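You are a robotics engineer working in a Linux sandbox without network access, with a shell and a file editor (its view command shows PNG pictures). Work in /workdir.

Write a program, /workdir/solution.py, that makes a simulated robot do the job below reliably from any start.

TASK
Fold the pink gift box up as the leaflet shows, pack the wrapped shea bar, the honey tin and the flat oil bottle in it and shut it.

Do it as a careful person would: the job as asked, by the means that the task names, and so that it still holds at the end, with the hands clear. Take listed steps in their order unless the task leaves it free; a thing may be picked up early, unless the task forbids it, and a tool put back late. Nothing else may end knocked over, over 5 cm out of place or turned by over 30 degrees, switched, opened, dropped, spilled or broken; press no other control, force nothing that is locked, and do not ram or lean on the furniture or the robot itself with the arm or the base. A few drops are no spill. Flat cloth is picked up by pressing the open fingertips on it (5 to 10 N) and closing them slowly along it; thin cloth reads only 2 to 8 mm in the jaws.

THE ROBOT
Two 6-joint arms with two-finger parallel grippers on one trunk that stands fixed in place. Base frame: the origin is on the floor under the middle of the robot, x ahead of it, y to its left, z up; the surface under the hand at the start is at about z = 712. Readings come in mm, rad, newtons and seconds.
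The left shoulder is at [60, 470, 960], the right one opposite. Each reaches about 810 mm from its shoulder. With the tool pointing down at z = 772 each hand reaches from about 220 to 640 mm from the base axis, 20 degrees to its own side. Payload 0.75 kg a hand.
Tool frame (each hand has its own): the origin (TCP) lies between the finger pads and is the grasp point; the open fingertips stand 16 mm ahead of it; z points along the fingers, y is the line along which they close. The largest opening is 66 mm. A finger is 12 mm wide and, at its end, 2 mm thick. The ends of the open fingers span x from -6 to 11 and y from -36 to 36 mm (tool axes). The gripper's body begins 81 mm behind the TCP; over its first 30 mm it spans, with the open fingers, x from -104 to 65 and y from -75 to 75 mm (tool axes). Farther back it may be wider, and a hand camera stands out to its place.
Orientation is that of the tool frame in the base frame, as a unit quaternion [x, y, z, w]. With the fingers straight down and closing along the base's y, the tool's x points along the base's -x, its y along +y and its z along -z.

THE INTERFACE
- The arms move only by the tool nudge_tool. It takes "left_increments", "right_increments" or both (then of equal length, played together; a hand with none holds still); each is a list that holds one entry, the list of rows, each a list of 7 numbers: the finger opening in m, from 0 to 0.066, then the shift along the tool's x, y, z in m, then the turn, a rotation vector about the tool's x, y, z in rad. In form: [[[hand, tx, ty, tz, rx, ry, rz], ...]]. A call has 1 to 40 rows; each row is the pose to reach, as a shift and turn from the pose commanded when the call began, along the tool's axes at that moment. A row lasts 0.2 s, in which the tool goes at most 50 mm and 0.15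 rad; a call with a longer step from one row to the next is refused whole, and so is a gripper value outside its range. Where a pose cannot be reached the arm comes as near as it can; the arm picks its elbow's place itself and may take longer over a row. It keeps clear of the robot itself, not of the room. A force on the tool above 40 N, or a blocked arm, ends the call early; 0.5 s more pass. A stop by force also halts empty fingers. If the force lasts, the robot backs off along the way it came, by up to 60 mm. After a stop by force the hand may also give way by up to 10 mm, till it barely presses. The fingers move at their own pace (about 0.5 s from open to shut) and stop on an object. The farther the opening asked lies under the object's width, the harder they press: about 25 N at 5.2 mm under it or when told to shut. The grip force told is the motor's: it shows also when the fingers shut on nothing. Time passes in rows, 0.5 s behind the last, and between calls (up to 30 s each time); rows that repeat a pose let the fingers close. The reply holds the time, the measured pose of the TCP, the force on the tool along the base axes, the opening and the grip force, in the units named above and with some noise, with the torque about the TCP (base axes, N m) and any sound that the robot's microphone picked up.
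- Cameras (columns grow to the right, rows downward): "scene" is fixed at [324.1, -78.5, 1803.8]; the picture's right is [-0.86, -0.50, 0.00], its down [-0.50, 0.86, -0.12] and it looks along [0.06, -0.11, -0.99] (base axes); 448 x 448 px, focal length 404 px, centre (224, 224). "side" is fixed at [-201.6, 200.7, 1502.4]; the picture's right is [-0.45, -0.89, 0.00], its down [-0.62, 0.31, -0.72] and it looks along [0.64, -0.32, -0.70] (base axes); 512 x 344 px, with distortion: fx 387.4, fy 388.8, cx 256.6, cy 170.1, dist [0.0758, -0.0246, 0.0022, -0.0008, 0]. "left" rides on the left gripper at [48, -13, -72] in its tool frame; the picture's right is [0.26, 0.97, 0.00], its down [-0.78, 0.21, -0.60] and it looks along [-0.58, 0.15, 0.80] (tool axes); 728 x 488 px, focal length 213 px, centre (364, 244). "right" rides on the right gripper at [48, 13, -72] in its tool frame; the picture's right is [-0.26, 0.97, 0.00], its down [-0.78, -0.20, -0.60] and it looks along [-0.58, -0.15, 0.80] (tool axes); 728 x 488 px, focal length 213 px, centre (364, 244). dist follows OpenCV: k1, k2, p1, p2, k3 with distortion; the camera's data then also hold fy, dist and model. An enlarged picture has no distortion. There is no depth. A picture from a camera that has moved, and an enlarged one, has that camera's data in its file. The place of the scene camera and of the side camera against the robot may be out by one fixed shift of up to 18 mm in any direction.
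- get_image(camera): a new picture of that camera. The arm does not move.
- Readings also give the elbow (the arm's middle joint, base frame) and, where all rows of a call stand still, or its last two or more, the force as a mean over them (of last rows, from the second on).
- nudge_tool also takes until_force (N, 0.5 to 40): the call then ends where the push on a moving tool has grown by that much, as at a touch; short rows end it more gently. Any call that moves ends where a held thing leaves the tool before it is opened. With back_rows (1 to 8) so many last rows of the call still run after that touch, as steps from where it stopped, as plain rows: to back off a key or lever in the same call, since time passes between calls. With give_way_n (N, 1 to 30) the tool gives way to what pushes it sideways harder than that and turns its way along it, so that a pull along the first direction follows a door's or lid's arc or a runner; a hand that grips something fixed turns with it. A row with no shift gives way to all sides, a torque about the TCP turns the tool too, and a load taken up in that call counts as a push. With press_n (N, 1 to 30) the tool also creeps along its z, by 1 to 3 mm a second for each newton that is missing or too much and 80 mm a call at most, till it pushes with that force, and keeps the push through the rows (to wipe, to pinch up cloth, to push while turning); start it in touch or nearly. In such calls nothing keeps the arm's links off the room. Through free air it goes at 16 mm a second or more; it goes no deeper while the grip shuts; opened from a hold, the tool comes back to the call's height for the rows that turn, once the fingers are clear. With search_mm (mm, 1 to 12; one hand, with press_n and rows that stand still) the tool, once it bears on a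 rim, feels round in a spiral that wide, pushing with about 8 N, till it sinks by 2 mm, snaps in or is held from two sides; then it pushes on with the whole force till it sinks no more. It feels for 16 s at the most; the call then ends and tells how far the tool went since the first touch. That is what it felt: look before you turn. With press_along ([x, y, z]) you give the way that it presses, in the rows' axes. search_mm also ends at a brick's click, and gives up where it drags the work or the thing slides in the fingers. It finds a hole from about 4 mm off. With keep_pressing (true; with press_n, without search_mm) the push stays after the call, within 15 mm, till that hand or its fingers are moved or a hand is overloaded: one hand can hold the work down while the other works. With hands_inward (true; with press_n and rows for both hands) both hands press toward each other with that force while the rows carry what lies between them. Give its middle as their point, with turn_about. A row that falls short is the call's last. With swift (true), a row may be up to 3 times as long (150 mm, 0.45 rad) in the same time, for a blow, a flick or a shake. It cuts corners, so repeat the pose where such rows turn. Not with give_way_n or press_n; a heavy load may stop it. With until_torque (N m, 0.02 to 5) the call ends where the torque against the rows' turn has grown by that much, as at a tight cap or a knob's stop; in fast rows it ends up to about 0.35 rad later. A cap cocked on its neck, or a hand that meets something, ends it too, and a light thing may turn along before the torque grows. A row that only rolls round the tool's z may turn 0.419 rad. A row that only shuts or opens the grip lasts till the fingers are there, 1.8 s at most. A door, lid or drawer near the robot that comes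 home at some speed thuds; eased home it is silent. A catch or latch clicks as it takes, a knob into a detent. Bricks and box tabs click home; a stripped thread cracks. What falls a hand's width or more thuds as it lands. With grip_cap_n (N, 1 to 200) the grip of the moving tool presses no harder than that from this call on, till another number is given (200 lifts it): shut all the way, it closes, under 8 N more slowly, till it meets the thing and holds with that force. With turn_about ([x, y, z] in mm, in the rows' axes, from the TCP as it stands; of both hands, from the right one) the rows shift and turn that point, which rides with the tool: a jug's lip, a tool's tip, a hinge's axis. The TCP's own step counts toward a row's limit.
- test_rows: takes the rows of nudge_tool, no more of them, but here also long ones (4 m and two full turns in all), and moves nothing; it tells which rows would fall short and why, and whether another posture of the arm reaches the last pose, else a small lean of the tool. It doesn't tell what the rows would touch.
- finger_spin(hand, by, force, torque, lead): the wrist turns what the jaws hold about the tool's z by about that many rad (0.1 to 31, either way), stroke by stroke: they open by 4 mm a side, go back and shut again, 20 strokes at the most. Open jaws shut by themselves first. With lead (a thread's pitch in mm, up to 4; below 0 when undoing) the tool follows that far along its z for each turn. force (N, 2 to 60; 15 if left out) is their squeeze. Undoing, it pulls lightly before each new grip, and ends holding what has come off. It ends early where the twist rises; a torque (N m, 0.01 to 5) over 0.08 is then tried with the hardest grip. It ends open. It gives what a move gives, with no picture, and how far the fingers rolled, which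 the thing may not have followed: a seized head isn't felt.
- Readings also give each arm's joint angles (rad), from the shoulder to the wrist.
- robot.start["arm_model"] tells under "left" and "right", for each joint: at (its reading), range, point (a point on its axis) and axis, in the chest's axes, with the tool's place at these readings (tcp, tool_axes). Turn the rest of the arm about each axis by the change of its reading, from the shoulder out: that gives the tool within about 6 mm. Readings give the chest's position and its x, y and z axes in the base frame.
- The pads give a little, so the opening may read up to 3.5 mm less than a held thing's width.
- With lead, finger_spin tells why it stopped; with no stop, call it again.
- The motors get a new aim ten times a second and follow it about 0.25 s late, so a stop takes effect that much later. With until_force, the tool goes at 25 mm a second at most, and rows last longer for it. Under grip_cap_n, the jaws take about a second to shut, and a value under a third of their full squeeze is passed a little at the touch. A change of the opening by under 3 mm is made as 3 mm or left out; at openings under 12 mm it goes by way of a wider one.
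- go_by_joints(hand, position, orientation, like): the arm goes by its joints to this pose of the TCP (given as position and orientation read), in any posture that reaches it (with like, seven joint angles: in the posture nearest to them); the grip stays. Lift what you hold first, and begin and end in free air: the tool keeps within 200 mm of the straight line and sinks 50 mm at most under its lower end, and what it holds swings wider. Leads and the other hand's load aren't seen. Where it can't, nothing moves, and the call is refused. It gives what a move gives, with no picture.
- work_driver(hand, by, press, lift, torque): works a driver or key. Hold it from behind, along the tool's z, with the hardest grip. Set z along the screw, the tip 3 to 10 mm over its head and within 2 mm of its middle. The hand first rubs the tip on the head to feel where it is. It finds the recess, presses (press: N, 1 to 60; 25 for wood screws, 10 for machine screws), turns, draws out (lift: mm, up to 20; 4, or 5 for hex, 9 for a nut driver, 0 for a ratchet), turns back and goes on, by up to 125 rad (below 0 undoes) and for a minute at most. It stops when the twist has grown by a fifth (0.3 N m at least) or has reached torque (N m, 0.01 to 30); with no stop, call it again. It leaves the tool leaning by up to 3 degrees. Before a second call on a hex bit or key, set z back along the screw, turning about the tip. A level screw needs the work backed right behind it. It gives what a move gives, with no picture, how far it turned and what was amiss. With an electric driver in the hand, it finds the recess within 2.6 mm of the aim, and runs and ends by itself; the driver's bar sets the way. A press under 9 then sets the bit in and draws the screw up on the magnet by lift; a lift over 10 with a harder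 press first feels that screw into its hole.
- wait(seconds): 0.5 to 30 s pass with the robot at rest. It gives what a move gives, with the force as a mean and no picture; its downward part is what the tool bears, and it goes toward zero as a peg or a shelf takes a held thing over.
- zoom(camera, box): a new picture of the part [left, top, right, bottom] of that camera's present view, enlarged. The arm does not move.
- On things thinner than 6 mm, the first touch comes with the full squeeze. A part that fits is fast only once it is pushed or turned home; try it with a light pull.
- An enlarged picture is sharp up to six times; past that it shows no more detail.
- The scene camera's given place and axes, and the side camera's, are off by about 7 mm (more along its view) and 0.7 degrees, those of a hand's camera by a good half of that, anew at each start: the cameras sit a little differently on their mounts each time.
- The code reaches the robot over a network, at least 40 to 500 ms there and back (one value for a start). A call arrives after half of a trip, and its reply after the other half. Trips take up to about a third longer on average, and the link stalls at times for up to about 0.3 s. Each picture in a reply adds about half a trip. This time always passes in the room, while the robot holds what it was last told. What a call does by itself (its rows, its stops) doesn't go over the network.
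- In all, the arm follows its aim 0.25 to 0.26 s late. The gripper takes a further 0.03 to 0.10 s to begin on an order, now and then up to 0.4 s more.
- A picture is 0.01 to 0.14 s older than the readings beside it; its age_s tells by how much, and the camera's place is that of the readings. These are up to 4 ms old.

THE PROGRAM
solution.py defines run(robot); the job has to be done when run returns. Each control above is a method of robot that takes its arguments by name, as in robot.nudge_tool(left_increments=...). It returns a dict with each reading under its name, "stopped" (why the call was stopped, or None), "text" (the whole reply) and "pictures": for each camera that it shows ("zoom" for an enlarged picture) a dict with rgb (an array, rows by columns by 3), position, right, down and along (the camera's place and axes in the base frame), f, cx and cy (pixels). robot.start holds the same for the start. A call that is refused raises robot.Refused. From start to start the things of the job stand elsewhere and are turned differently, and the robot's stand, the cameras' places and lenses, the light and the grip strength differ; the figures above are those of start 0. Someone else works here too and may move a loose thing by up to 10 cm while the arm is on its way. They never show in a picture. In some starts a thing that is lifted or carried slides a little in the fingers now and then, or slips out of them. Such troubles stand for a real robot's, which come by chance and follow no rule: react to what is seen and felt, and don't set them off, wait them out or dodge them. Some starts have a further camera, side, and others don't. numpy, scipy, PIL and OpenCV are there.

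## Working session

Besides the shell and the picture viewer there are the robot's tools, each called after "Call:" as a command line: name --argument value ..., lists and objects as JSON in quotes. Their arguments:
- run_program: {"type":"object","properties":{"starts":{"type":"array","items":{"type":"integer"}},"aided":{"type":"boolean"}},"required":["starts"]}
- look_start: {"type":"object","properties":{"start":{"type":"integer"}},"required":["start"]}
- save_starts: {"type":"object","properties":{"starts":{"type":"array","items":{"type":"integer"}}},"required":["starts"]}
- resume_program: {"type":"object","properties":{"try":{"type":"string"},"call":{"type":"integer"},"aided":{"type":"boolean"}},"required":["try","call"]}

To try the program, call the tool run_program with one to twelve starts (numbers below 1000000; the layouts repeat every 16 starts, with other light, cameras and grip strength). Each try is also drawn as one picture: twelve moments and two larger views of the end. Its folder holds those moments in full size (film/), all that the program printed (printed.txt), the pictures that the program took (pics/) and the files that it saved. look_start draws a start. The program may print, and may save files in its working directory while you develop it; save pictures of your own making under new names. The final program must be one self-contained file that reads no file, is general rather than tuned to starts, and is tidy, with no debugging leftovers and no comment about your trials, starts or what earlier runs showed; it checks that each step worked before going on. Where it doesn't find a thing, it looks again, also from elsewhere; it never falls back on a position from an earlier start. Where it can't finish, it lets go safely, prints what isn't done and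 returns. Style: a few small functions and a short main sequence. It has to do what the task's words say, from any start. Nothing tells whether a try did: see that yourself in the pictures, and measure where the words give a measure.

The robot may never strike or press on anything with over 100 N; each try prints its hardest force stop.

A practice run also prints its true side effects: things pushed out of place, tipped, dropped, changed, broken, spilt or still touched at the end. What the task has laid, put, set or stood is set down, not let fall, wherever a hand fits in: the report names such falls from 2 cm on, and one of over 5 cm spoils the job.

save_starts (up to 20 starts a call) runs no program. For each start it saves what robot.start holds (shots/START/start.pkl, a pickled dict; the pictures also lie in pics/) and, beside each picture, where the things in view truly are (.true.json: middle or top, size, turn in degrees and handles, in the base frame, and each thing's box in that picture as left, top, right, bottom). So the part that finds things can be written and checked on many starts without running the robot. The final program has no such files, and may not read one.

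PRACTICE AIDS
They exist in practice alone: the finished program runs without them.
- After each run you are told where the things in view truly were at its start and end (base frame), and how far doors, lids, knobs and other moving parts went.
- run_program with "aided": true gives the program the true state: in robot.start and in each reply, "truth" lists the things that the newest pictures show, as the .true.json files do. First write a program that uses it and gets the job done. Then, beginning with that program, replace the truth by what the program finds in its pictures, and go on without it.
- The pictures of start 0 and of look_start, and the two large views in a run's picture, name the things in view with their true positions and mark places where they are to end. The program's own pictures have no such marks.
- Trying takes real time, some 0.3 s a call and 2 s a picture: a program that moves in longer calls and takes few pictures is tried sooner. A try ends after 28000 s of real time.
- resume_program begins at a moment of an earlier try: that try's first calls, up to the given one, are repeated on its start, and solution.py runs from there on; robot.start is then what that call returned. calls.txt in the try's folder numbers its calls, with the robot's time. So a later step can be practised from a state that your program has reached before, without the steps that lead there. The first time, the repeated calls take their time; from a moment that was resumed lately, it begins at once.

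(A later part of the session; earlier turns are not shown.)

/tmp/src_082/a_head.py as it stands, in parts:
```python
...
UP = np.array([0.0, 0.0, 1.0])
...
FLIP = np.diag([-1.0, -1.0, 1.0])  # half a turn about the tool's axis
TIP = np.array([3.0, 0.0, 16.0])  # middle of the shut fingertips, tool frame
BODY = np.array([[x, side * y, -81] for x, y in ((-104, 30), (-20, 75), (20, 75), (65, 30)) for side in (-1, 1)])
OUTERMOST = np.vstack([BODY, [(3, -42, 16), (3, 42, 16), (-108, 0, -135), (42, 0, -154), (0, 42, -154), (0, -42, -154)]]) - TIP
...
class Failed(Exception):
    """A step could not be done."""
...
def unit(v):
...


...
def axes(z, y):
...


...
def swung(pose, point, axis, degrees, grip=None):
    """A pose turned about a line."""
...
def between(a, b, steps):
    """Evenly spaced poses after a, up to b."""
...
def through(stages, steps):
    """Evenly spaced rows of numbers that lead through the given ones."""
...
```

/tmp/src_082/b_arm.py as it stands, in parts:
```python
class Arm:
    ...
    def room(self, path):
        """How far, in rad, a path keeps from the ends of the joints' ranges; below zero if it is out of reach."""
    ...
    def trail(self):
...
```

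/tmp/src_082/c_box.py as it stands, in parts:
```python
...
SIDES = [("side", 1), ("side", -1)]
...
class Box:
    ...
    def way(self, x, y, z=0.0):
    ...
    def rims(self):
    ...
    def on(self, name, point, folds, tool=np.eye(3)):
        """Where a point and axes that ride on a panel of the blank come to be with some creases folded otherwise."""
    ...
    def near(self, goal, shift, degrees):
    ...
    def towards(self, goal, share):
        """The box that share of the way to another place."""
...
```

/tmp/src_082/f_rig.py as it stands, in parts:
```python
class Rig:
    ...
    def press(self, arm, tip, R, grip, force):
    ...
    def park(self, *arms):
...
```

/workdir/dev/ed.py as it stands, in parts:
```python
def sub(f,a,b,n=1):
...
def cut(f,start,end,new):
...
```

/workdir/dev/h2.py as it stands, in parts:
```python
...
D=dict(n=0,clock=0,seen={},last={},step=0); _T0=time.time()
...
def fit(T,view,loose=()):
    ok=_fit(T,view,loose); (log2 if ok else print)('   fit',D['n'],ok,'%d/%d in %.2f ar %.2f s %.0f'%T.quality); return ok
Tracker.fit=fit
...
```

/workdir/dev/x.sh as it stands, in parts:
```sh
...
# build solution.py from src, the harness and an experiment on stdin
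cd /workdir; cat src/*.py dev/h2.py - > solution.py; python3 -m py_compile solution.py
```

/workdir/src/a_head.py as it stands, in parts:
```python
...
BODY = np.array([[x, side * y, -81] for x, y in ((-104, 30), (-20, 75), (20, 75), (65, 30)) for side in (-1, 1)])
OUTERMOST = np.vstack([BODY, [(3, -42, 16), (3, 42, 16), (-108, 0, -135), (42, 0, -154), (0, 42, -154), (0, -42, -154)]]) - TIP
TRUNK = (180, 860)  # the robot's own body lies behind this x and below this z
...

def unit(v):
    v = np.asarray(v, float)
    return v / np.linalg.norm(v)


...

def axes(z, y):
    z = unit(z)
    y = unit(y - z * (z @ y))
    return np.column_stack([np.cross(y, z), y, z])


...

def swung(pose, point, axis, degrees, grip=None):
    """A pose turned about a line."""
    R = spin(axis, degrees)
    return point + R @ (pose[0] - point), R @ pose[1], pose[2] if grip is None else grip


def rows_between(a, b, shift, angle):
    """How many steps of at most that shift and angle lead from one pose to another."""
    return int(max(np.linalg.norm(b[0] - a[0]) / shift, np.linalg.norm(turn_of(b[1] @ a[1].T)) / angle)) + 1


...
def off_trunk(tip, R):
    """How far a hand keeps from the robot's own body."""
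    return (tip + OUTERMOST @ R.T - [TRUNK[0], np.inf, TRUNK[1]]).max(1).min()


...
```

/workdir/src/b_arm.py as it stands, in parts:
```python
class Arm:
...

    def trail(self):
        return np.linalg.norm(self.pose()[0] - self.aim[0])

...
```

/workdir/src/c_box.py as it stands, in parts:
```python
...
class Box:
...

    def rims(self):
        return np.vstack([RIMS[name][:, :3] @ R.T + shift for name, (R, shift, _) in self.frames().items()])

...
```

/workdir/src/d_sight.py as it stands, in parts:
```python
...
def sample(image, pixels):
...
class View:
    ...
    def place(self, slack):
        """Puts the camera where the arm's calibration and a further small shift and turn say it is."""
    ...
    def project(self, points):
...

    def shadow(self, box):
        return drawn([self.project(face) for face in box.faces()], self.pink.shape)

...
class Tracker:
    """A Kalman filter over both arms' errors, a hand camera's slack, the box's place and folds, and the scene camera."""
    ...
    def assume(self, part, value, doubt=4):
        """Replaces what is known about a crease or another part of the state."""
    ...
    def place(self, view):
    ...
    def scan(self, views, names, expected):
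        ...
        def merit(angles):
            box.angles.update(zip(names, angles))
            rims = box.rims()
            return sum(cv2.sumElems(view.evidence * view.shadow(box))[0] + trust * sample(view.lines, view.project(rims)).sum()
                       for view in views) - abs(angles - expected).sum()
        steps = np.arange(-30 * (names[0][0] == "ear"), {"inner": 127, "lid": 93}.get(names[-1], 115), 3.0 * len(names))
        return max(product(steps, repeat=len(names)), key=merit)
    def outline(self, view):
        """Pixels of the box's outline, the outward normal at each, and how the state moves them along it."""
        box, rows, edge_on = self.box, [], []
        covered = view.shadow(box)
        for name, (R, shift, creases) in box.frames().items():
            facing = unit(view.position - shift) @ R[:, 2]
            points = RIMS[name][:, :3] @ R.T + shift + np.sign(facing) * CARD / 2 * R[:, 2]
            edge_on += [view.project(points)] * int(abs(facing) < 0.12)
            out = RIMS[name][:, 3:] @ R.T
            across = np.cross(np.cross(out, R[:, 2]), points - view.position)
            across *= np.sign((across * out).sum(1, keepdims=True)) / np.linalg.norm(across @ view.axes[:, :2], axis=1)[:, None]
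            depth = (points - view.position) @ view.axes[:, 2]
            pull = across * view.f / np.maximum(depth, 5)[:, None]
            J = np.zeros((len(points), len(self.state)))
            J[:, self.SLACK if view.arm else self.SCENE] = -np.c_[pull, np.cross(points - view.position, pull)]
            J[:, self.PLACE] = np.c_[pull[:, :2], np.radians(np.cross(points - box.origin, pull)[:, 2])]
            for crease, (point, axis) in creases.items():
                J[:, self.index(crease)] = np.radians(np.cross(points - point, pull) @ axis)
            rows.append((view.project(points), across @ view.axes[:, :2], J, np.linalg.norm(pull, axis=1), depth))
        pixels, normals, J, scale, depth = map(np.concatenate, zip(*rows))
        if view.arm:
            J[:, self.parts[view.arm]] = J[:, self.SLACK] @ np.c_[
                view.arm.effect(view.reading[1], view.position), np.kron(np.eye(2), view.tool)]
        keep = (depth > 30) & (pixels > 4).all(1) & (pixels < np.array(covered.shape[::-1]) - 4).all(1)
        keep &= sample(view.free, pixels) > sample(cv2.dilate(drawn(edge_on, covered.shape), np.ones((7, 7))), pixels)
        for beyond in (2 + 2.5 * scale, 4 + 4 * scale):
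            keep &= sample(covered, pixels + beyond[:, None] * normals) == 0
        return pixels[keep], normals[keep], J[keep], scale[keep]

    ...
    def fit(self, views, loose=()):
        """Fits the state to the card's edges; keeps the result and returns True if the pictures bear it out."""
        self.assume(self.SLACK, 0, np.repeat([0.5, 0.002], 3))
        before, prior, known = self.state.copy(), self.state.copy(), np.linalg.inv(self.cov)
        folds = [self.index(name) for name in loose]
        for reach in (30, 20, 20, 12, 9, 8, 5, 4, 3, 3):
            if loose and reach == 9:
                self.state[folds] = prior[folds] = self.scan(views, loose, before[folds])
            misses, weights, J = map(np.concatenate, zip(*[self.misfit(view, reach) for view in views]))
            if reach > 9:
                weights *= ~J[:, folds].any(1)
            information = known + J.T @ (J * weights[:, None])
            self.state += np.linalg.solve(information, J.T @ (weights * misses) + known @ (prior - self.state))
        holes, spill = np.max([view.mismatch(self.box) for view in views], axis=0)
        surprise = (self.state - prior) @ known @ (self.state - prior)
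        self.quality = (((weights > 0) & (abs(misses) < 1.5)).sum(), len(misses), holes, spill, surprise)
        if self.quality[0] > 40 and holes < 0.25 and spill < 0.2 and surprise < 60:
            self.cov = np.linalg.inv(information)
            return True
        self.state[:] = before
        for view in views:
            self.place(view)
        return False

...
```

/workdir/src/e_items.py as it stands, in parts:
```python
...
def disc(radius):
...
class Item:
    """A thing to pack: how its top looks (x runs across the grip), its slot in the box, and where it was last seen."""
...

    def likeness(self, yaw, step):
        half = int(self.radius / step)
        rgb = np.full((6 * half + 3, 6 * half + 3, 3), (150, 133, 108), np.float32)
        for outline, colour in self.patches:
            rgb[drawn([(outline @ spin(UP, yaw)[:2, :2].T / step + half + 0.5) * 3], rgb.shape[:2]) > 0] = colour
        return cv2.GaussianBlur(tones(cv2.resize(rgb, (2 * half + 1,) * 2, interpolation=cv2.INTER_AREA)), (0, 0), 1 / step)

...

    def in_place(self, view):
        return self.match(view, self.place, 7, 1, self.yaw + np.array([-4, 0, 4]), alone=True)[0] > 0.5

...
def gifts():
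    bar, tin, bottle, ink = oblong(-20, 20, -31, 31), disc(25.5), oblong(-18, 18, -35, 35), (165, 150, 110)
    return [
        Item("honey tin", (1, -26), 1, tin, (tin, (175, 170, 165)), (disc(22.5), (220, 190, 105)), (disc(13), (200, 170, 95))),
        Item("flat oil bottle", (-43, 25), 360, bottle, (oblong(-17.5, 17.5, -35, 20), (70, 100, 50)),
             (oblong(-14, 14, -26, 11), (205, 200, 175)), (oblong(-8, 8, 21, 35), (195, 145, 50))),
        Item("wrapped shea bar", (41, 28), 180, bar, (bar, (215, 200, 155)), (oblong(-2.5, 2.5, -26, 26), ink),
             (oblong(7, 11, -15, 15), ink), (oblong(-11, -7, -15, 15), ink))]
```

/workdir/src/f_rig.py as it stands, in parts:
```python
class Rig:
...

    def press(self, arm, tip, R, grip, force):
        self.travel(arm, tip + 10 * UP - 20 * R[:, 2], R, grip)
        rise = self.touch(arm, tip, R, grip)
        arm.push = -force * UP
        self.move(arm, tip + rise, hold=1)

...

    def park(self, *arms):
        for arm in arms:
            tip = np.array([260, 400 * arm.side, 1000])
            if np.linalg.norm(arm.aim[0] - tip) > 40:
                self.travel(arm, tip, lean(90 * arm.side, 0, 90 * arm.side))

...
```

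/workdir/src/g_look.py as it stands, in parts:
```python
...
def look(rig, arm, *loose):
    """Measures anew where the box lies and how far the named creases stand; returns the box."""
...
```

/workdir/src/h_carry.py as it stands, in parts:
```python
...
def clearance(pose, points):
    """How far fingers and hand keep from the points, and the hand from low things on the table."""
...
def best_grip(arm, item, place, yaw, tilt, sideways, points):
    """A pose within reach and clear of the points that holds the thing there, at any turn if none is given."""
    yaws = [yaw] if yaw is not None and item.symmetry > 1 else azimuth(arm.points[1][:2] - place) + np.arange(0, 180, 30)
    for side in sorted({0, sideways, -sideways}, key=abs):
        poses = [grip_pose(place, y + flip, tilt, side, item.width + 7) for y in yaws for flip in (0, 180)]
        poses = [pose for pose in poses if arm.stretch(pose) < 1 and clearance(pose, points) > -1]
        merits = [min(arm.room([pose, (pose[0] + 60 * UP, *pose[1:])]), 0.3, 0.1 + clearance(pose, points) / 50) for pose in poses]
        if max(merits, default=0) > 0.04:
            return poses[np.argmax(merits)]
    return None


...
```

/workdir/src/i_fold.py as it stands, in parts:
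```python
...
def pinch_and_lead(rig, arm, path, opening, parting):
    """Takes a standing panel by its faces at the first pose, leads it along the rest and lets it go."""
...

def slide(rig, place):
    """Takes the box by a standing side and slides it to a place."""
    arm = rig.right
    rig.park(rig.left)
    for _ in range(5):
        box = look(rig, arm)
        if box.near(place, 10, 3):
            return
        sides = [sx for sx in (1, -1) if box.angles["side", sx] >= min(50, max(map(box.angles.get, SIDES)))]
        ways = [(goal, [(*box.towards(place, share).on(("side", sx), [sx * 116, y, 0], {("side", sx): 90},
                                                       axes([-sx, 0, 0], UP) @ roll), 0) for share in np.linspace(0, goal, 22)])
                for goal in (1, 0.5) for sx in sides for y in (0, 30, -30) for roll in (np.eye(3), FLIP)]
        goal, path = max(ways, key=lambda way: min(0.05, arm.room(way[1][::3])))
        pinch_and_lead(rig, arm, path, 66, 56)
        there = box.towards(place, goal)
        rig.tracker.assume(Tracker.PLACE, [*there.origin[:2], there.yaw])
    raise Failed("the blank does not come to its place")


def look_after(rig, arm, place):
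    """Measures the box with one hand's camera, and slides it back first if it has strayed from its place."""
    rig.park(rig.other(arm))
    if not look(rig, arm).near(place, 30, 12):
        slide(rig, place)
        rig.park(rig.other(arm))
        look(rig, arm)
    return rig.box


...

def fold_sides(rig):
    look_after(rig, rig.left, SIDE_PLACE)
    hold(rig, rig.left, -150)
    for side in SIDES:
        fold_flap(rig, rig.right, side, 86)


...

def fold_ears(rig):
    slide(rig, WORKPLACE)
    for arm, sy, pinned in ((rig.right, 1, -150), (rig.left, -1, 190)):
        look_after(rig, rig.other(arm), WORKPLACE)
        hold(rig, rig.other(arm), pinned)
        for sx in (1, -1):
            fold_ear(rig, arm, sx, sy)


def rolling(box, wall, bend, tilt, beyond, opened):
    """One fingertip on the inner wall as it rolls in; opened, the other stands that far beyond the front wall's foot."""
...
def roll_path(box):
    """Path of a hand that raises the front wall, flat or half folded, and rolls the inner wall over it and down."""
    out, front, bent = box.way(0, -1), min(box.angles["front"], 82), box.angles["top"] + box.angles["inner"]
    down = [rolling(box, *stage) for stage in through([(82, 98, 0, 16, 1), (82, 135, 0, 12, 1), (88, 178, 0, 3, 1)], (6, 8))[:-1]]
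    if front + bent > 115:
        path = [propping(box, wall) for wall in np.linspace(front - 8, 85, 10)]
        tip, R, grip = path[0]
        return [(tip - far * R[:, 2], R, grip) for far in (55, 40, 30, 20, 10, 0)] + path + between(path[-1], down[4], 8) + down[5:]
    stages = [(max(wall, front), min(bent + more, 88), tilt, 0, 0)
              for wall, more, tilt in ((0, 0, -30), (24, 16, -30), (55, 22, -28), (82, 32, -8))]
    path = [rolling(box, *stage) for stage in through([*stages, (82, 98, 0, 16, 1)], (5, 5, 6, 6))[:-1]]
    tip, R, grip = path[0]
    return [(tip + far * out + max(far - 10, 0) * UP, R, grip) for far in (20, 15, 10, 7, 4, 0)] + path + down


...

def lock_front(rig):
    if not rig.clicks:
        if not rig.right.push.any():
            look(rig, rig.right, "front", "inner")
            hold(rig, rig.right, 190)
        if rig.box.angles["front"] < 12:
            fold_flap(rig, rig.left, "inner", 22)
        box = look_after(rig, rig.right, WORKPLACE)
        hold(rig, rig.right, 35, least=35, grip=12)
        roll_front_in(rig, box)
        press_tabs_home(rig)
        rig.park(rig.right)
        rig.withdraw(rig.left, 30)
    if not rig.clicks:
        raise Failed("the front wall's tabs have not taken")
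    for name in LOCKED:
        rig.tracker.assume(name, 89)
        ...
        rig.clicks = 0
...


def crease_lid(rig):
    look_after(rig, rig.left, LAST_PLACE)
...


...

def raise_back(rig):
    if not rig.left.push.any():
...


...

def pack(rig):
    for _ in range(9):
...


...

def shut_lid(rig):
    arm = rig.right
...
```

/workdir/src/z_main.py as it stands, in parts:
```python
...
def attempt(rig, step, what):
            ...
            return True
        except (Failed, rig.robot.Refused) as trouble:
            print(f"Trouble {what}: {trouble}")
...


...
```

```bash
cd /workdir && python3 - <<'E'
import sys,re; sys.path.insert(0,'dev')
from ed import *
def doc(f,head,text,ind='    '):
    s=open(f).read(); assert s.count(head)==1,(f,head,s.count(head))
    open(f,'w').write(s.replace(head,head+'\n'+ind+'"""'+text+'"""'))
def top(f,title):
    s=open(f).read(); open(f,'w').write('\n\n# '+('---- '+title+' ').ljust(118,'-')+'\n\n'+s.lstrip('\n'))
f='src/a_head.py'
s=open(f).read()
open(f,'w').write('''"""Folds the pink gift box, packs the shea bar, the honey tin and the oil bottle in it, and shuts it.

A hinged model of the blank is fitted to the card's edges in the pictures. That gives the box's place, the angle of
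every crease and the errors of the arms' readings. Card springs back, so each fold is worked, measured and worked
again until it stays. A pose is (fingertips, tool axes, opening); lengths are in mm and angles in degrees, except for
joint angles and rotation vectors.
"""
'''+s)
cut(f,'def swung(','def rows_between','')
sub(f,'''OUTERMOST = np.vstack([BODY, [(3, -42, 16), (3, 42, 16), (-108, 0, -135), (42, 0, -154), (0, 42, -154), (0, -42, -154)]]) - TIP''',
'''OUTERMOST = np.vstack([BODY, (3, -42, 16), (3, 42, 16), (-108, 0, -135), (42, 0, -154), (0, 42, -154), (0, -42, -154)])''')
sub(f,'(tip + OUTERMOST @ R.T -','(tip + (OUTERMOST - TIP) @ R.T -')
sub(f,'def unit(v):','# '+'---- Geometry '.ljust(118,'-')+'\n\ndef unit(v):')
doc(f,'def axes(z, y):','Tool axes with the fingers along z, closing as nearly as may be along y.')
top('src/b_arm.py','The arms'); top('src/c_box.py','The box'); top('src/d_sight.py','Seeing the box'); top('src/e_items.py','Seeing the gifts')
top('src/f_rig.py','Moving'); top('src/g_look.py','Looking'); top('src/h_carry.py','Carrying'); top('src/i_fold.py','Folding'); top('src/z_main.py','The job')
f='src/b_arm.py'
doc(f,'    def trail(self):','How far the fingertips are from their aim.','        ')
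f='src/c_box.py'
doc(f,'    def rims(self):','Points along the edges of every panel.','        ')
f='src/d_sight.py'
doc(f,'    def shadow(self, box):','The pixels that a box covers.','        ')
sub(f,'''        self.quality = (((weights > 0) & (abs(misses) < 1.5)).sum(), len(misses), holes, spill, surprise)
        if self.quality[0] > 40 and''','''        if ((weights > 0) & (abs(misses) < 1.5)).sum() > 40 and''')
sub(f,'''            return sum(cv2.sumElems(view.evidence * view.shadow(box))[0] + trust * sample(view.lines, view.project(rims)).sum()
                       for view in views) - abs(angles - expected).sum()
''','''            card = sum(cv2.sumElems(view.evidence * view.shadow(box))[0] for view in views)
            lines = sum(sample(view.lines, view.project(rims)).sum() for view in views)
            return card + trust * lines - abs(angles - expected).sum()

''')
sub(f,'''            across *= np.sign((across * out).sum(1, keepdims=True)) / np.linalg.norm(across @ view.axes[:, :2], axis=1)[:, None]
''','''            across *= (np.sign((across * out).sum(1)) / np.linalg.norm(across @ view.axes[:, :2], axis=1))[:, None]
''')
f='src/e_items.py'
doc(f,'    def likeness(self, yaw, step):','A drawing of the thing on the table, with pixels that many mm wide.','        ')
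doc(f,'    def in_place(self, view):','Whether a picture shows the thing where it was last seen.','        ')
sub(f,'''        Item("honey tin", (1, -26), 1, tin, (tin, (175, 170, 165)), (disc(22.5), (220, 190, 105)), (disc(13), (200, 170, 95))),''',
'''        Item("honey tin", (1, -26), 1, tin, (tin, (175, 170, 165)), (disc(22.5), (220, 190, 105)),
             (disc(13), (200, 170, 95))),''')
f='src/f_rig.py'
doc(f,'    def press(self, arm, tip, R, grip, force):','Goes to what lies at that pose and stays pressed on it.','        ')
doc(f,'    def park(self, *arms):',"Takes hands out of each other's way and out of the scene camera's view.",'        ')
f='src/h_carry.py'
sub(f,'''        merits = [min(arm.room([pose, (pose[0] + 60 * UP, *pose[1:])]), 0.3, 0.1 + clearance(pose, points) / 50) for pose in poses]''',
'''        merits = [min(arm.room([pose, (pose[0] + 60 * UP, *pose[1:])]), 0.3, 0.1 + clearance(pose, points) / 50)
                  for pose in poses]''')
f='src/i_fold.py'
cut(f,'def slide(','def look_after','''def sliding(box, place, part, sx, y, roll):
    """Path of a hand that holds a side at y and slides the box that part of the way to a place."""
    side, tool = ("side", sx), axes([-sx, 0, 0], UP) @ roll
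    return [(*box.towards(place, share).on(side, [sx * 116, y, 0], {side: 90}, tool), 0) for share in np.linspace(0, part, 22)]


def slide(rig, place):
    """Takes the box by a standing side and slides it to a place."""
    arm = rig.right
    rig.park(rig.left)
    for _ in range(5):
        box = look(rig, arm)
        if box.near(place, 10, 3):
            return
        sides = [sx for sx in (1, -1) if box.angles["side", sx] >= min(50, max(map(box.angles.get, SIDES)))]
        ways = [(part, sliding(box, place, part, *grasp))
                for part in (1, 0.5) for grasp in product(sides, (0, 30, -30), (np.eye(3), FLIP))]
        part, path = max(ways, key=lambda way: min(0.05, arm.room(way[1][::3])))
        pinch_and_lead(rig, arm, path, 66, 56)
        there = box.towards(place, part)
        rig.tracker.assume(Tracker.PLACE, [*there.origin[:2], there.yaw])
    raise Failed("the blank does not come to its place")


''')
sub(f,'''    down = [rolling(box, *stage) for stage in through([(82, 98, 0, 16, 1), (82, 135, 0, 12, 1), (88, 178, 0, 3, 1)], (6, 8))[:-1]]
''','''    stages = through([(82, 98, 0, 16, 1), (82, 135, 0, 12, 1), (88, 178, 0, 3, 1)], (6, 8))
    down = [rolling(box, *stage) for stage in stages[:-1]]
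''')
sub(f,'''        return [(tip - far * R[:, 2], R, grip) for far in (55, 40, 30, 20, 10, 0)] + path + between(path[-1], down[4], 8) + down[5:]
''','''        approach = [(tip - far * R[:, 2], R, grip) for far in (55, 40, 30, 20, 10, 0)]
        return approach + path + between(path[-1], down[4], 8) + down[5:]
''')
doc(f,'def fold_sides(rig):','Stands both sides up, with the left hand holding the blank down.')
doc(f,'def fold_ears(rig):','Turns the back ears in with the right hand and the front ears with the left.')
doc(f,'def lock_front(rig):','Raises the front wall, rolls the inner wall over the ears and presses its tabs into the base.')
doc(f,'def crease_lid(rig):',"Bends the lid's wings and flap up while the table still backs the lid.")
doc(f,'def raise_back(rig):','Stands the back wall up against its ears, so that its crease takes.')
doc(f,'def pack(rig):','Sets the things in their slots one by one, until all are seen there.')
doc(f,'def shut_lid(rig):','Swings the lid over, tucks its wings and flap in, presses it down and sees that it stays.')
f='src/z_main.py'
sub(f,'except (Failed, rig.robot.Refused) as trouble:','except (Failed, rig.robot.Refused, ValueError) as trouble:')
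f='dev/h2.py'
sub(f,"""(log2 if ok else print)('   fit',D['n'],ok,'%d/%d in %.2f ar %.2f s %.0f'%T.quality)""","""(log2 if ok else print)('   fit',D['n'],ok)""")
E
cat src/*.py > solution.py; python3 -m py_compile solution.py; wc solution.py; awk 'length>125' solution.py; sed -n 1,50p solution.py
```

```text
 1553 10313 77394 solution.py
    return [(*box.towards(place, share).on(side, [sx * 116, y, 0], {side: 90}, tool), 0) for share in np.linspace(0, part, 22)]
"""Folds the pink gift box, packs the shea bar, the honey tin and the oil bottle in it, and shuts it.

A hinged model of the blank is fitted to the card's edges in the pictures. That gives the box's place, the angle of
every crease and the errors of the arms' readings. Card springs back, so each fold is worked, measured and worked
again until it stays. A pose is (fingertips, tool axes, opening); lengths are in mm and angles in degrees, except for
joint angles and rotation vectors.
"""
from contextlib import suppress
from itertools import compress, islice, product

import cv2
import numpy as np
from scipy.ndimage import map_coordinates
from scipy.spatial.transform import Rotation

UP = np.array([0.0, 0.0, 1.0])
TABLE = 712.0
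CARD = 3.0
FLIP = np.diag([-1.0, -1.0, 1.0])  # half a turn about the tool's axis
TIP = np.array([3.0, 0.0, 16.0])  # middle of the shut fingertips, tool frame
BODY = np.array([[x, side * y, -81] for x, y in ((-104, 30), (-20, 75), (20, 75), (65, 30)) for side in (-1, 1)])
OUTERMOST = np.vstack([BODY, (3, -42, 16), (3, 42, 16), (-108, 0, -135), (42, 0, -154), (0, 42, -154), (0, -42, -154)])
TRUNK = (180, 860)  # the robot's own body lies behind this x and below this z
DECK = (192, 800)  # its deck hides what lies behind this x and below this z
JOINTS = [0, 1, 3, 4, 5, 6]
DEAD_BAND = np.radians([0.27, 0.13, 0.19, 0.14, 0.1, 0.33])  # lag of each unloaded joint through friction
STIFFNESS = 1000 * np.array([70, 265, 210, 78, 55, 10])  # of each joint, N mm per rad
HAND = np.array([(0, y, -96, 24) for y in (-55, -20, 20, 55)] + [(0, y, -50, 22) for y in (-25, 25)]  # as balls
                + [(-45, 0, -105, 30), (-78, 0, -105, 34), (46, 0, -85, 27), (0, 0, -140, 40), (0, 0, -190, 40)])
FINGERS = np.array([(364, 184), (170, 212), (90, 330), (60, 420), (0, 420), (0, 488),  # hidden in a hand's picture
                    (728, 488), (728, 420), (668, 420), (638, 330), (558, 212)])


class Failed(Exception):
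    """A step could not be done."""


class Stopped(Failed):
    """A move did not run its course."""


# ---- Geometry --------------------------------------------------------------------------------------------------------

def unit(v):
    v = np.asarray(v, float)
    return v / np.linalg.norm(v)


def along(degrees):
    return np.array([np.cos(np.radians(degrees)), np.sin(np.radians(degrees))])
```

Call:
run_program --starts '[64,60,50,53,42,63,39,40,45,46]'

```text
start 64: the program ran to its end; ended at 406 s after 159 calls; force stops 6, the hardest at 40 N; side effects: none; picture: runs/085_start64/film.png
truly, at the start (base frame, mm): pink gift box middle [268.0, -178.0, 713.0], turned -177.0 degrees; wrapped shea bar middle [585.0, -80.0, 722.0], turned 46.0 degrees; pink gift box inside top [268.0, -179.0, 715.0], turned -177.0 degrees; honey tin middle [344.0, 89.0, 722.0], turned 95.0 degrees; flat oil bottle middle [454.0, 18.0, 721.0], turned 121.0 degrees; blue dish middle [346.0, 220.0, 719.0], turned 0.0 degrees; pink gift box left front ear middle [374.0, -75.0, 713.0], turned to -0.0 degrees (shut 90.0, open 0.0); pink gift box left side middle [379.0, -172.0, 713.0], turned to 0.0 degrees (shut 90.0, open 0.0); pink gift box inner wall middle [261.0, -28.0, 713.0], turned to 0.0 degrees (shut 90.0, open 0.0); pink gift box left back ear middle [383.0, -268.0, 713.0], turned to 0.0 degrees (shut 90.0, open 0.0); pink gift box wall top middle [262.0, -55.0, 713.0], turned to -0.0 degrees (shut 90.0, open 0.0); pink gift box back wall middle [273.0, -273.0, 713.0], turned to -0.0 degrees (shut 90.0, open 0.0); white bowl middle [406.0, 350.0, 744.0], turned 0.0 degrees; pink gift box front wall middle [264.0, -82.0, 713.0], turned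 to -0.0 degrees (shut 90.0, open 0.0); pink gift box left lid wing middle [377.0, -362.0, 713.0], turned to 0.0 degrees (shut 90.0, open 0.0); beeswax candle middle [246.0, 335.0, 732.0], turned 0.0 degrees
truly, at the end (base frame, mm): pink gift box middle [293.0, -148.0, 713.0], turned -177.0 degrees; wrapped shea bar middle [585.0, -80.0, 722.0], turned 46.0 degrees; pink gift box inside top [293.0, -150.0, 715.0], turned -177.0 degrees; honey tin middle [499.0, 182.0, 722.0], turned 176.0 degrees; flat oil bottle middle [598.0, -154.0, 721.0], turned 150.0 degrees; beeswax candle middle [246.0, 335.0, 732.0], turned 0.0 degrees; red candle cup middle [246.0, 415.0, 727.0], turned 0.0 degrees; pink gift box lid flap middle [308.0, -420.0, 714.0], turned to 0.0 degrees (shut 90.0, open 0.0); pink gift box right lid wing middle [204.0, -342.0, 714.0], turned to 0.0 degrees (shut 90.0, open 0.0); pink gift box lid middle [303.0, -334.0, 714.0], turned to -0.0 degrees (shut 90.0, open 0.0); white bowl middle [406.0, 350.0, 744.0], turned 0.0 degrees; pink gift box back wall middle [298.0, -244.0, 714.0], turned to 0.0 degrees (shut 90.0, open 0.0); pink gift box left lid wing middle [403.0, -332.0, 714.0], turned to 0.0 degrees (shut 90.0, open 0.0); copper spoon middle [246.0, 558.0, 720.0], turned 90.0 degrees; pink gift box right back ear middle [188.0, -249.0, 714.0], turned to 0.5 degrees (shut 90.0, open 0.0); warmer base middle [396.0, 540.0, 722.0], turned -90.0 degrees
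truly, parts that move: pink gift box left front ear turns from 90 (shut) to 0 (open) degrees: -0 at the start, -0 to 0.3 on the way, 0.2 at the end; pink gift box left side turns from 90 (shut) to 0 (open) degrees: 0 at the start, 0 to 0.7 on the way, 0.6 at the end; pink gift box inner wall turns from 90 (shut) to 0 (open) degrees: 0 at the start, 0 to 0 on the way, 0 at the end; pink gift box left back ear turns from 90 (shut) to 0 (open) degrees: 0 at the start, 0 to 0.9 on the way, 0.9 at the end; pink gift box wall top turns from 90 (shut) to 0 (open) degrees: -0 at the start, -0.1 to -0 on the way, -0.1 at the end; pink gift box back wall turns from 90 (shut) to 0 (open) degrees: -0 at the start, -0 to 0.2 on the way, 0 at the end; pink gift box front wall turns from 90 (shut) to 0 (open) degrees: -0 at the start, -0 to 0.5 on the way, 0.2 at the end; pink gift box left lid wing turns from 90 (shut) to 0 (open) degrees: 0 at the start, 0 to 0 on the way, 0 at the end
Trouble bringing the blank within reach: stopped in row 5 (right hand): the force on the tool passed its limit at 40 N (the readings are from after the stop); the commanded pose is now the measured one
Trouble bringing the blank within reach: stopped in row 4 (right hand): the force on the tool passed its limit at 40 N (the readings are from after the stop); the commanded pose is now the measured one
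Trouble bringing the blank within reach: stopped in row 4 (right hand): the force on the tool passed its limit at 40 N (the readings are from after the stop); the commanded pose is now the measured one
Trouble bringing the blank within reach: stopped in row 4 (right hand): the force on the tool passed its limit at 40 N (the readings are from after the stop); the commanded pose is now the measured one
Trouble bringing the blank within reach: stopped in row 4 (right hand): the force on the tool passed its limit at 40 N (the readings are from after the stop); the commanded pose is now the measured one
Trouble bringing the blank within reach: stopped in row 5 (right hand): the force on the tool passed its limit at 40 N (the readings are from after the stop); the commanded pose is now the measured one
Not done: bringing the blank within reach, raising the sides, turning the ears in, locking the front wall, creasing the lid's wings and flap, raising the back wall, packing the gifts, shutting the lid

start 60: the program ran to its end; ended at 2138 s after 917 calls; force stops 0; side effects: none; picture: runs/085_start60/film.png
truly, at the start (base frame, mm): pink gift box middle [285.0, -49.0, 713.0], turned 142.0 degrees; wrapped shea bar middle [629.0, 103.0, 722.0], turned 57.0 degrees; pink gift box inside top [284.0, -51.0, 715.0], turned 142.0 degrees; honey tin middle [326.0, 203.0, 722.0], turned -168.0 degrees; flat oil bottle middle [518.0, 197.0, 721.0], turned -112.0 degrees; pink gift box left side middle [372.0, -118.0, 713.0], turned to -0.0 degrees (shut 90.0, open 0.0); pink gift box left front ear middle [433.0, -41.0, 713.0], turned to -0.0 degrees (shut 90.0, open 0.0); pink gift box front wall middle [345.0, 26.0, 713.0], turned to -0.0 degrees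 (shut 90.0, open 0.0); pink gift box wall top middle [362.0, 47.0, 713.0], turned to -0.0 degrees (shut 90.0, open 0.0); pink gift box left back ear middle [313.0, -193.0, 713.0], turned to 0.0 degrees (shut 90.0, open 0.0); pink gift box back wall middle [226.0, -124.0, 713.0], turned to -0.0 degrees (shut 90.0, open 0.0); pink gift box inner wall middle [379.0, 68.0, 713.0], turned to -0.0 degrees (shut 90.0, open 0.0); blue dish middle [346.0, 320.0, 719.0], turned 0.0 degrees; pink gift box right side middle [199.0, 19.0, 713.0], turned to 0.0 degrees (shut 90.0, open 0.0); pink gift box right front ear middle [259.0, 96.0, 713.0], turned to -0.0 degrees (shut 90.0, open 0.0); white bowl middle [406.0, 450.0, 744.0], turned 0.0 degrees
truly, at the end (base frame, mm): pink gift box middle [385.0, -13.0, 713.0], turned 178.0 degrees; wrapped shea bar middle [343.0, -36.0, 725.0], turned -90.0 degrees; pink gift box inside top [385.0, -15.0, 715.0], turned 178.0 degrees; honey tin middle [382.0, 16.0, 725.0], turned -118.0 degrees; flat oil bottle middle [427.0, -37.0, 724.0], turned 178.0 degrees; beeswax candle middle [246.0, 435.0, 732.0], turned 0.0 degrees; red candle cup middle [246.0, 515.0, 727.0], turned 0.0 degrees; white bowl middle [406.0, 450.0, 744.0], turned 0.0 degrees; blue dish middle [346.0, 320.0, 719.0], turned 0.0 degrees; leaflet middle [560.0, -543.0, 845.0], turned -164.0 degrees; warmer base middle [396.0, 640.0, 722.0], turned -90.0 degrees; copper spoon middle [246.0, 658.0, 720.0], turned 90.0 degrees; pink gift box right back ear middle [323.0, -79.0, 738.0], turned to 89.4 degrees (shut 90.0, open 0.0); pink gift box back wall middle [383.0, -86.0, 738.0], turned to 87.1 degrees (shut 90.0, open 0.0); pink gift box wall top middle [388.0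, 55.0, 762.0], turned to 86.4 degrees (shut 90.0, open 0.0); pink gift box right front ear middle [330.0, 57.0, 738.0], turned to 89.6 degrees (shut 90.0, open 0.0)
truly, parts that move: pink gift box left side turns from 90 (shut) to 0 (open) degrees: -0 at the start, -0 to 141.6 on the way, 89.1 at the end; pink gift box left front ear turns from 90 (shut) to 0 (open) degrees: -0 at the start, -14.8 to 147 on the way, 89.6 at the end; pink gift box front wall turns from 90 (shut) to 0 (open) degrees: -0 at the start, -0.5 to 90.5 on the way, 89.4 at the end; pink gift box wall top turns from 90 (shut) to 0 (open) degrees: -0 at the start, -0.3 to 89.5 on the way, 86.4 at the end; pink gift box left back ear turns from 90 (shut) to 0 (open) degrees: 0 at the start, -14.7 to 134.9 on the way, 89.4 at the end; pink gift box back wall turns from 90 (shut) to 0 (open) degrees: -0 at the start, -2.5 to 90.5 on the way, 87.1 at the end; pink gift box inner wall turns from 90 (shut) to 0 (open) degrees: -0 at the start, -0 to 128 on the way, 92.7 at the end; pink gift box right side turns from 90 (shut) to 0 (open) degrees: 0 at the start, 0 to 145.3 on the way, 89.1 at the end
The box is folded, packed and shut.

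start 50: the program ran to its end; ended at 2477 s after 889 calls; force stops 0; side effects: none; picture: runs/085_start50/film.png
truly, at the start (base frame, mm): pink gift box middle [463.0, -35.0, 713.0], turned -170.0 degrees; wrapped shea bar middle [518.0, 186.0, 722.0], turned 138.0 degrees; pink gift box inside top [463.0, -36.0, 715.0], turned -170.0 degrees; honey tin middle [280.0, 159.0, 722.0], turned 118.0 degrees; flat oil bottle middle [364.0, 183.0, 721.0], turned -158.0 degrees; blue dish middle [396.0, 370.0, 719.0], turned 0.0 degrees; white bowl middle [456.0, 500.0, 744.0], turned 0.0 degrees; beeswax candle middle [296.0, 485.0, 732.0], turned 0.0 degrees; pink gift box right side middle [354.0, -53.0, 713.0], turned to 0.0 degrees (shut 90.0, open 0.0); pink gift box inner wall middle [438.0, 113.0, 713.0], turned to 0.0 degrees (shut 90.0, open 0.0); pink gift box right front ear middle [338.0, 43.0, 713.0], turned to -0.0 degrees (shut 90.0, open 0.0); pink gift box right back ear middle [370.0, -147.0, 713.0], turned to 0.0 degrees (shut 90.0, open 0.0); pink gift box wall top middle [442.0, 87.0, 713.0], turned to -0.0 degrees (shut 90.0, open 0.0); red candle cup middle [296.0, 565.0, 727.0], turned 0.0 degrees; pink gift box front wall middle [447.0, 60.0, 713.0], turned to -0.0 degrees (shut 90.0, open 0.0); pink gift box back wall middle [479.0, -129.0, 713.0], turned to -0.0 degrees (shut 90.0, open 0.0)
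truly, at the end (base frame, mm): pink gift box middle [384.0, -13.0, 713.0], turned 178.0 degrees; wrapped shea bar middle [343.0, -37.0, 725.0], turned -92.0 degrees; pink gift box inside top [384.0, -15.0, 715.0], turned 178.0 degrees; honey tin middle [383.0, 17.0, 725.0], turned -151.0 degrees; flat oil bottle middle [426.0, -40.0, 724.0], turned -3.0 degrees; beeswax candle middle [296.0, 485.0, 732.0], turned 0.0 degrees; blue dish middle [396.0, 370.0, 719.0], turned 0.0 degrees; red candle cup middle [296.0, 565.0, 727.0], turned 0.0 degrees; white bowl middle [456.0, 500.0, 744.0], turned 0.0 degrees; leaflet middle [615.0, -465.0, 845.0], turned -156.0 degrees; pink gift box right back ear middle [322.0, -79.0, 738.0], turned to 89.6 degrees (shut 90.0, open 0.0); pink gift box back wall middle [381.0, -84.0, 738.0], turned to 90.0 degrees (shut 90.0, open 0.0); pink gift box right front ear middle [329.0, 58.0, 738.0], turned to 89.6 degrees (shut 90.0, open 0.0); pink gift box wall top middle [387.0, 56.0, 762.0], turned to 85.2 degrees (shut 90.0, open 0.0)
truly, parts that move: pink gift box right side turns from 90 (shut) to 0 (open) degrees: 0 at the start, 0 to 145.7 on the way, 89.2 at the end; pink gift box inner wall turns from 90 (shut) to 0 (open) degrees: 0 at the start, 0 to 125.3 on the way, 93.9 at the end; pink gift box right front ear turns from 90 (shut) to 0 (open) degrees: -0 at the start, -26 to 134.8 on the way, 89.6 at the end; pink gift box right back ear turns from 90 (shut) to 0 (open) degrees: 0 at the start, -26 to 134.2 on the way, 89.6 at the end; pink gift box wall top turns from 90 (shut) to 0 (open) degrees: -0 at the start, -0.3 to 88.4 on the way, 85.2 at the end; pink gift box front wall turns from 90 (shut) to 0 (open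) degrees: -0 at the start, -0.2 to 90.6 on the way, 89.4 at the end; pink gift box back wall turns from 90 (shut) to 0 (open) degrees: -0 at the start, -0.9 to 90.5 on the way, 90 at the end; pink gift box right lid wing turns from 90 (shut) to 0 (open) degrees: 0 at the start, 0 to 162.9 on the way, 90.3 at the end
The box is folded, packed and shut.

start 53: the program ran to its end; ended at 2345 s after 999 calls; force stops 0; side effects: none; picture: runs/085_start53/film.png
truly, at the start (base frame, mm): pink gift box middle [469.0, -172.0, 713.0], turned -174.0 degrees; wrapped shea bar middle [427.0, 109.0, 722.0], turned 54.0 degrees; pink gift box inside top [469.0, -173.0, 715.0], turned -174.0 degrees; honey tin middle [339.0, 54.0, 722.0], turned -173.0 degrees; flat oil bottle middle [513.0, 140.0, 721.0], turned 146.0 degrees; pink gift box right side middle [359.0, -183.0, 713.0], turned to 0.0 degrees (shut 90.0, open 0.0); pink gift box right back ear middle [369.0, -278.0, 713.0], turned to 0.0 degrees (shut 90.0, open 0.0); pink gift box right front ear middle [349.0, -87.0, 713.0], turned to -0.0 degrees (shut 90.0, open 0.0); pink gift box back wall middle [479.0, -267.0, 713.0], turned to -0.0 degrees (shut 90.0, open 0.0); pink gift box front wall middle [459.0, -77.0, 713.0], turned to -0.0 degrees (shut 90.0, open 0.0); pink gift box right lid wing middle [389.0, -371.0, 713.0], turned to 0.0 degrees (shut 90.0, open 0.0); pink gift box wall top middle [456.0, -49.0, 713.0], turned to -0.0 degrees (shut 90.0, open 0.0); blue dish middle [346.0, 270.0, 719.0], turned 0.0 degrees; pink gift box inner wall middle [453.0, -23.0, 713.0], turned to 0.0 degrees (shut 90.0, open 0.0); pink gift box lid middle [489.0, -357.0, 713.0], turned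 to -0.0 degrees (shut 90.0, open 0.0); pink gift box left side middle [579.0, -160.0, 713.0], turned to 0.0 degrees (shut 90.0, open 0.0)
truly, at the end (base frame, mm): pink gift box middle [376.0, -8.0, 713.0], turned 178.0 degrees; wrapped shea bar middle [333.0, -31.0, 725.0], turned 90.0 degrees; pink gift box inside top [376.0, -9.0, 715.0], turned 178.0 degrees; honey tin middle [371.0, 20.0, 725.0], turned -81.0 degrees; flat oil bottle middle [416.0, -31.0, 724.0], turned 178.0 degrees; beeswax candle middle [246.0, 385.0, 732.0], turned 0.0 degrees; red candle cup middle [246.0, 465.0, 727.0], turned 0.0 degrees; white bowl middle [406.0, 400.0, 744.0], turned 0.0 degrees; blue dish middle [346.0, 270.0, 719.0], turned 0.0 degrees; copper spoon middle [246.0, 608.0, 720.0], turned 90.0 degrees; warmer base middle [396.0, 590.0, 722.0], turned -90.0 degrees; leaflet middle [547.0, -614.0, 845.0], turned -171.0 degrees; pink gift box right back ear middle [314.0, -74.0, 738.0], turned to 89.4 degrees (shut 90.0, open 0.0); pink gift box back wall middle [374.0, -80.0, 738.0], turned to 87.1 degrees (shut 90.0, open 0.0); pink gift box wall top middle [378.0, 61.0, 762.0], turned to 85.1 degrees (shut 90.0, open 0.0); pink gift box right front ear middle [321.0, 63.0, 738.0], turned to 89.6 degrees (shut 90.0, open 0.0)
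truly, parts that move: pink gift box right side turns from 90 (shut) to 0 (open) degrees: 0 at the start, -0.1 to 146.7 on the way, 89.2 at the end; pink gift box right back ear turns from 90 (shut) to 0 (open) degrees: 0 at the start, -27.9 to 134.4 on the way, 89.4 at the end; pink gift box right front ear turns from 90 (shut) to 0 (open) degrees: -0 at the start, -27.9 to 134.3 on the way, 89.6 at the end; pink gift box back wall turns from 90 (shut) to 0 (open) degrees: -0 at the start, -4.8 to 90.5 on the way, 87.1 at the end; pink gift box front wall turns from 90 (shut) to 0 (open) degrees: -0 at the start, -0.5 to 90.5 on the way, 89.4 at the end; pink gift box right lid wing turns from 90 (shut) to 0 (open) degrees: 0 at the start, 0 to 162.9 on the way, 90 at the end; pink gift box wall top turns from 90 (shut) to 0 (open) degrees: -0 at the start, -0.3 to 88.1 on the way, 85.1 at the end; pink gift box inner wall turns from 90 (shut) to 0 (open) degrees: 0 at the start, 0 to 132 on the way, 94 at the end
The box is folded, packed and shut.

start 42: the program ran to its end; ended at 2295 s after 916 calls; force stops 0; side effects: none; picture: runs/085_start42/film.png
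truly, at the start (base frame, mm): pink gift box middle [428.0, -141.0, 713.0], turned -144.0 degrees; wrapped shea bar middle [380.0, 120.0, 722.0], turned -75.0 degrees; pink gift box inside top [429.0, -142.0, 715.0], turned -144.0 degrees; honey tin middle [233.0, 59.0, 722.0], turned 44.0 degrees; flat oil bottle middle [577.0, 61.0, 721.0], turned 98.0 degrees; pink gift box right side middle [339.0, -206.0, 713.0], turned to 0.0 degrees (shut 90.0, open 0.0); pink gift box right back ear middle [395.0, -283.0, 713.0], turned to 0.0 degrees (shut 90.0, open 0.0); pink gift box right front ear middle [282.0, -127.0, 713.0], turned to -0.0 degrees (shut 90.0, open 0.0); pink gift box back wall middle [484.0, -219.0, 713.0], turned to -0.0 degrees (shut 90.0, open 0.0); pink gift box front wall middle [372.0, -63.0, 713.0], turned to -0.0 degrees (shut 90.0, open 0.0); pink gift box wall top middle [356.0, -41.0, 713.0], turned to -0.0 degrees (shut 90.0, open 0.0); blue dish middle [346.0, 220.0, 719.0], turned 0.0 degrees; pink gift box inner wall middle [340.0, -19.0, 713.0], turned to 0.0 degrees (shut 90.0, open 0.0); pink gift box left side middle [518.0, -76.0, 713.0], turned to 0.0 degrees (shut 90.0, open 0.0); pink gift box right lid wing middle [458.0, -353.0, 713.0], turned to 0.0 degrees (shut 90.0, open 0.0); pink gift box lid middle [537.0, -292.0, 713.0], turned to 0.0 degrees (shut 90.0, open 0.0)
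truly, at the end (base frame, mm): pink gift box middle [375.0, -16.0, 713.0], turned 178.0 degrees; wrapped shea bar middle [334.0, -42.0, 725.0], turned 90.0 degrees; pink gift box inside top [375.0, -17.0, 715.0], turned 178.0 degrees; honey tin middle [375.0, 10.0, 725.0], turned 144.0 degrees; flat oil bottle middle [420.0, -39.0, 724.0], turned -3.0 degrees; beeswax candle middle [246.0, 335.0, 732.0], turned 0.0 degrees; red candle cup middle [246.0, 415.0, 727.0], turned 0.0 degrees; white bowl middle [406.0, 350.0, 744.0], turned 0.0 degrees; copper spoon middle [246.0, 558.0, 720.0], turned 90.0 degrees; warmer base middle [396.0, 540.0, 722.0], turned -90.0 degrees; blue dish middle [346.0, 220.0, 719.0], turned 0.0 degrees; leaflet middle [532.0, -649.0, 845.0], turned -158.0 degrees; pink gift box right back ear middle [313.0, -82.0, 738.0], turned to 89.4 degrees (shut 90.0, open 0.0); pink gift box back wall middle [373.0, -88.0, 738.0], turned to 87.2 degrees (shut 90.0, open 0.0); pink gift box wall top middle [377.0, 53.0, 762.0], turned to 86.8 degrees (shut 90.0, open 0.0); pink gift box right front ear middle [320.0, 55.0, 738.0], turned to 89.6 degrees (shut 90.0, open 0.0)
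truly, parts that move: pink gift box right side turns from 90 (shut) to 0 (open) degrees: 0 at the start, 0 to 146.9 on the way, 89.3 at the end; pink gift box right back ear turns from 90 (shut) to 0 (open) degrees: 0 at the start, -27.9 to 134.6 on the way, 89.4 at the end; pink gift box right front ear turns from 90 (shut) to 0 (open) degrees: -0 at the start, -27.9 to 134.4 on the way, 89.6 at the end; pink gift box back wall turns from 90 (shut) to 0 (open) degrees: -0 at the start, -0.7 to 90.5 on the way, 87.2 at the end; pink gift box front wall turns from 90 (shut) to 0 (open) degrees: -0 at the start, -0.3 to 90.5 on the way, 89.4 at the end; pink gift box wall top turns from 90 (shut) to 0 (open) degrees: -0 at the start, -0.3 to 89.8 on the way, 86.8 at the end; pink gift box inner wall turns from 90 (shut) to 0 (open) degrees: 0 at the start, 0 to 125.5 on the way, 92.3 at the end; pink gift box left side turns from 90 (shut) to 0 (open) degrees: 0 at the start, 0 to 143 on the way, 89.3 at the end
The box is folded, packed and shut.

start 63: the program ran to its end; ended at 2153 s after 908 calls; force stops 0; side effects: none; picture: runs/085_start63/film.png
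truly, at the start (base frame, mm): pink gift box middle [432.0, -93.0, 713.0], turned 178.0 degrees; wrapped shea bar middle [586.0, 116.0, 722.0], turned -154.0 degrees; pink gift box inside top [432.0, -94.0, 715.0], turned 178.0 degrees; honey tin middle [274.0, 125.0, 722.0], turned -2.0 degrees; flat oil bottle middle [470.0, 131.0, 721.0], turned 162.0 degrees; white bowl middle [456.0, 400.0, 744.0], turned 0.0 degrees; blue dish middle [396.0, 270.0, 719.0], turned 0.0 degrees; pink gift box back wall middle [428.0, -188.0, 713.0], turned to -0.0 degrees (shut 90.0, open 0.0); pink gift box right back ear middle [317.0, -183.0, 713.0], turned to 0.0 degrees (shut 90.0, open 0.0); pink gift box right side middle [321.0, -88.0, 713.0], turned to 0.0 degrees (shut 90.0, open 0.0); beeswax candle middle [296.0, 385.0, 732.0], turned 0.0 degrees; pink gift box lid middle [424.0, -279.0, 713.0], turned to -0.0 degrees (shut 90.0, open 0.0); pink gift box front wall middle [436.0, 3.0, 713.0], turned to -0.0 degrees (shut 90.0, open 0.0); pink gift box right lid wing middle [324.0, -278.0, 713.0], turned to 0.0 degrees (shut 90.0, open 0.0); pink gift box left back ear middle [538.0, -192.0, 713.0], turned to 0.0 degrees (shut 90.0, open 0.0); pink gift box left side middle [542.0, -97.0, 713.0], turned to 0.0 degrees (shut 90.0, open 0.0)
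truly, at the end (base frame, mm): pink gift box middle [378.0, -11.0, 713.0], turned 179.0 degrees; wrapped shea bar middle [337.0, -38.0, 725.0], turned 90.0 degrees; pink gift box inside top [378.0, -13.0, 715.0], turned 179.0 degrees; honey tin middle [374.0, 21.0, 725.0], turned 158.0 degrees; flat oil bottle middle [419.0, -38.0, 724.0], turned 179.0 degrees; beeswax candle middle [296.0, 385.0, 732.0], turned 0.0 degrees; red candle cup middle [296.0, 465.0, 727.0], turned 0.0 degrees; white bowl middle [456.0, 400.0, 744.0], turned 0.0 degrees; blue dish middle [396.0, 270.0, 719.0], turned 0.0 degrees; copper spoon middle [296.0, 608.0, 720.0], turned 90.0 degrees; warmer base middle [446.0, 590.0, 722.0], turned -90.0 degrees; leaflet middle [553.0, -608.0, 845.0], turned -171.0 degrees; pink gift box right back ear middle [317.0, -79.0, 738.0], turned to 89.4 degrees (shut 90.0, open 0.0); pink gift box back wall middle [377.0, -84.0, 738.0], turned to 87.2 degrees (shut 90.0, open 0.0); pink gift box wall top middle [379.0, 57.0, 762.0], turned to 86.0 degrees (shut 90.0, open 0.0); pink gift box right front ear middle [321.0, 58.0, 738.0], turned to 89.6 degrees (shut 90.0, open 0.0)
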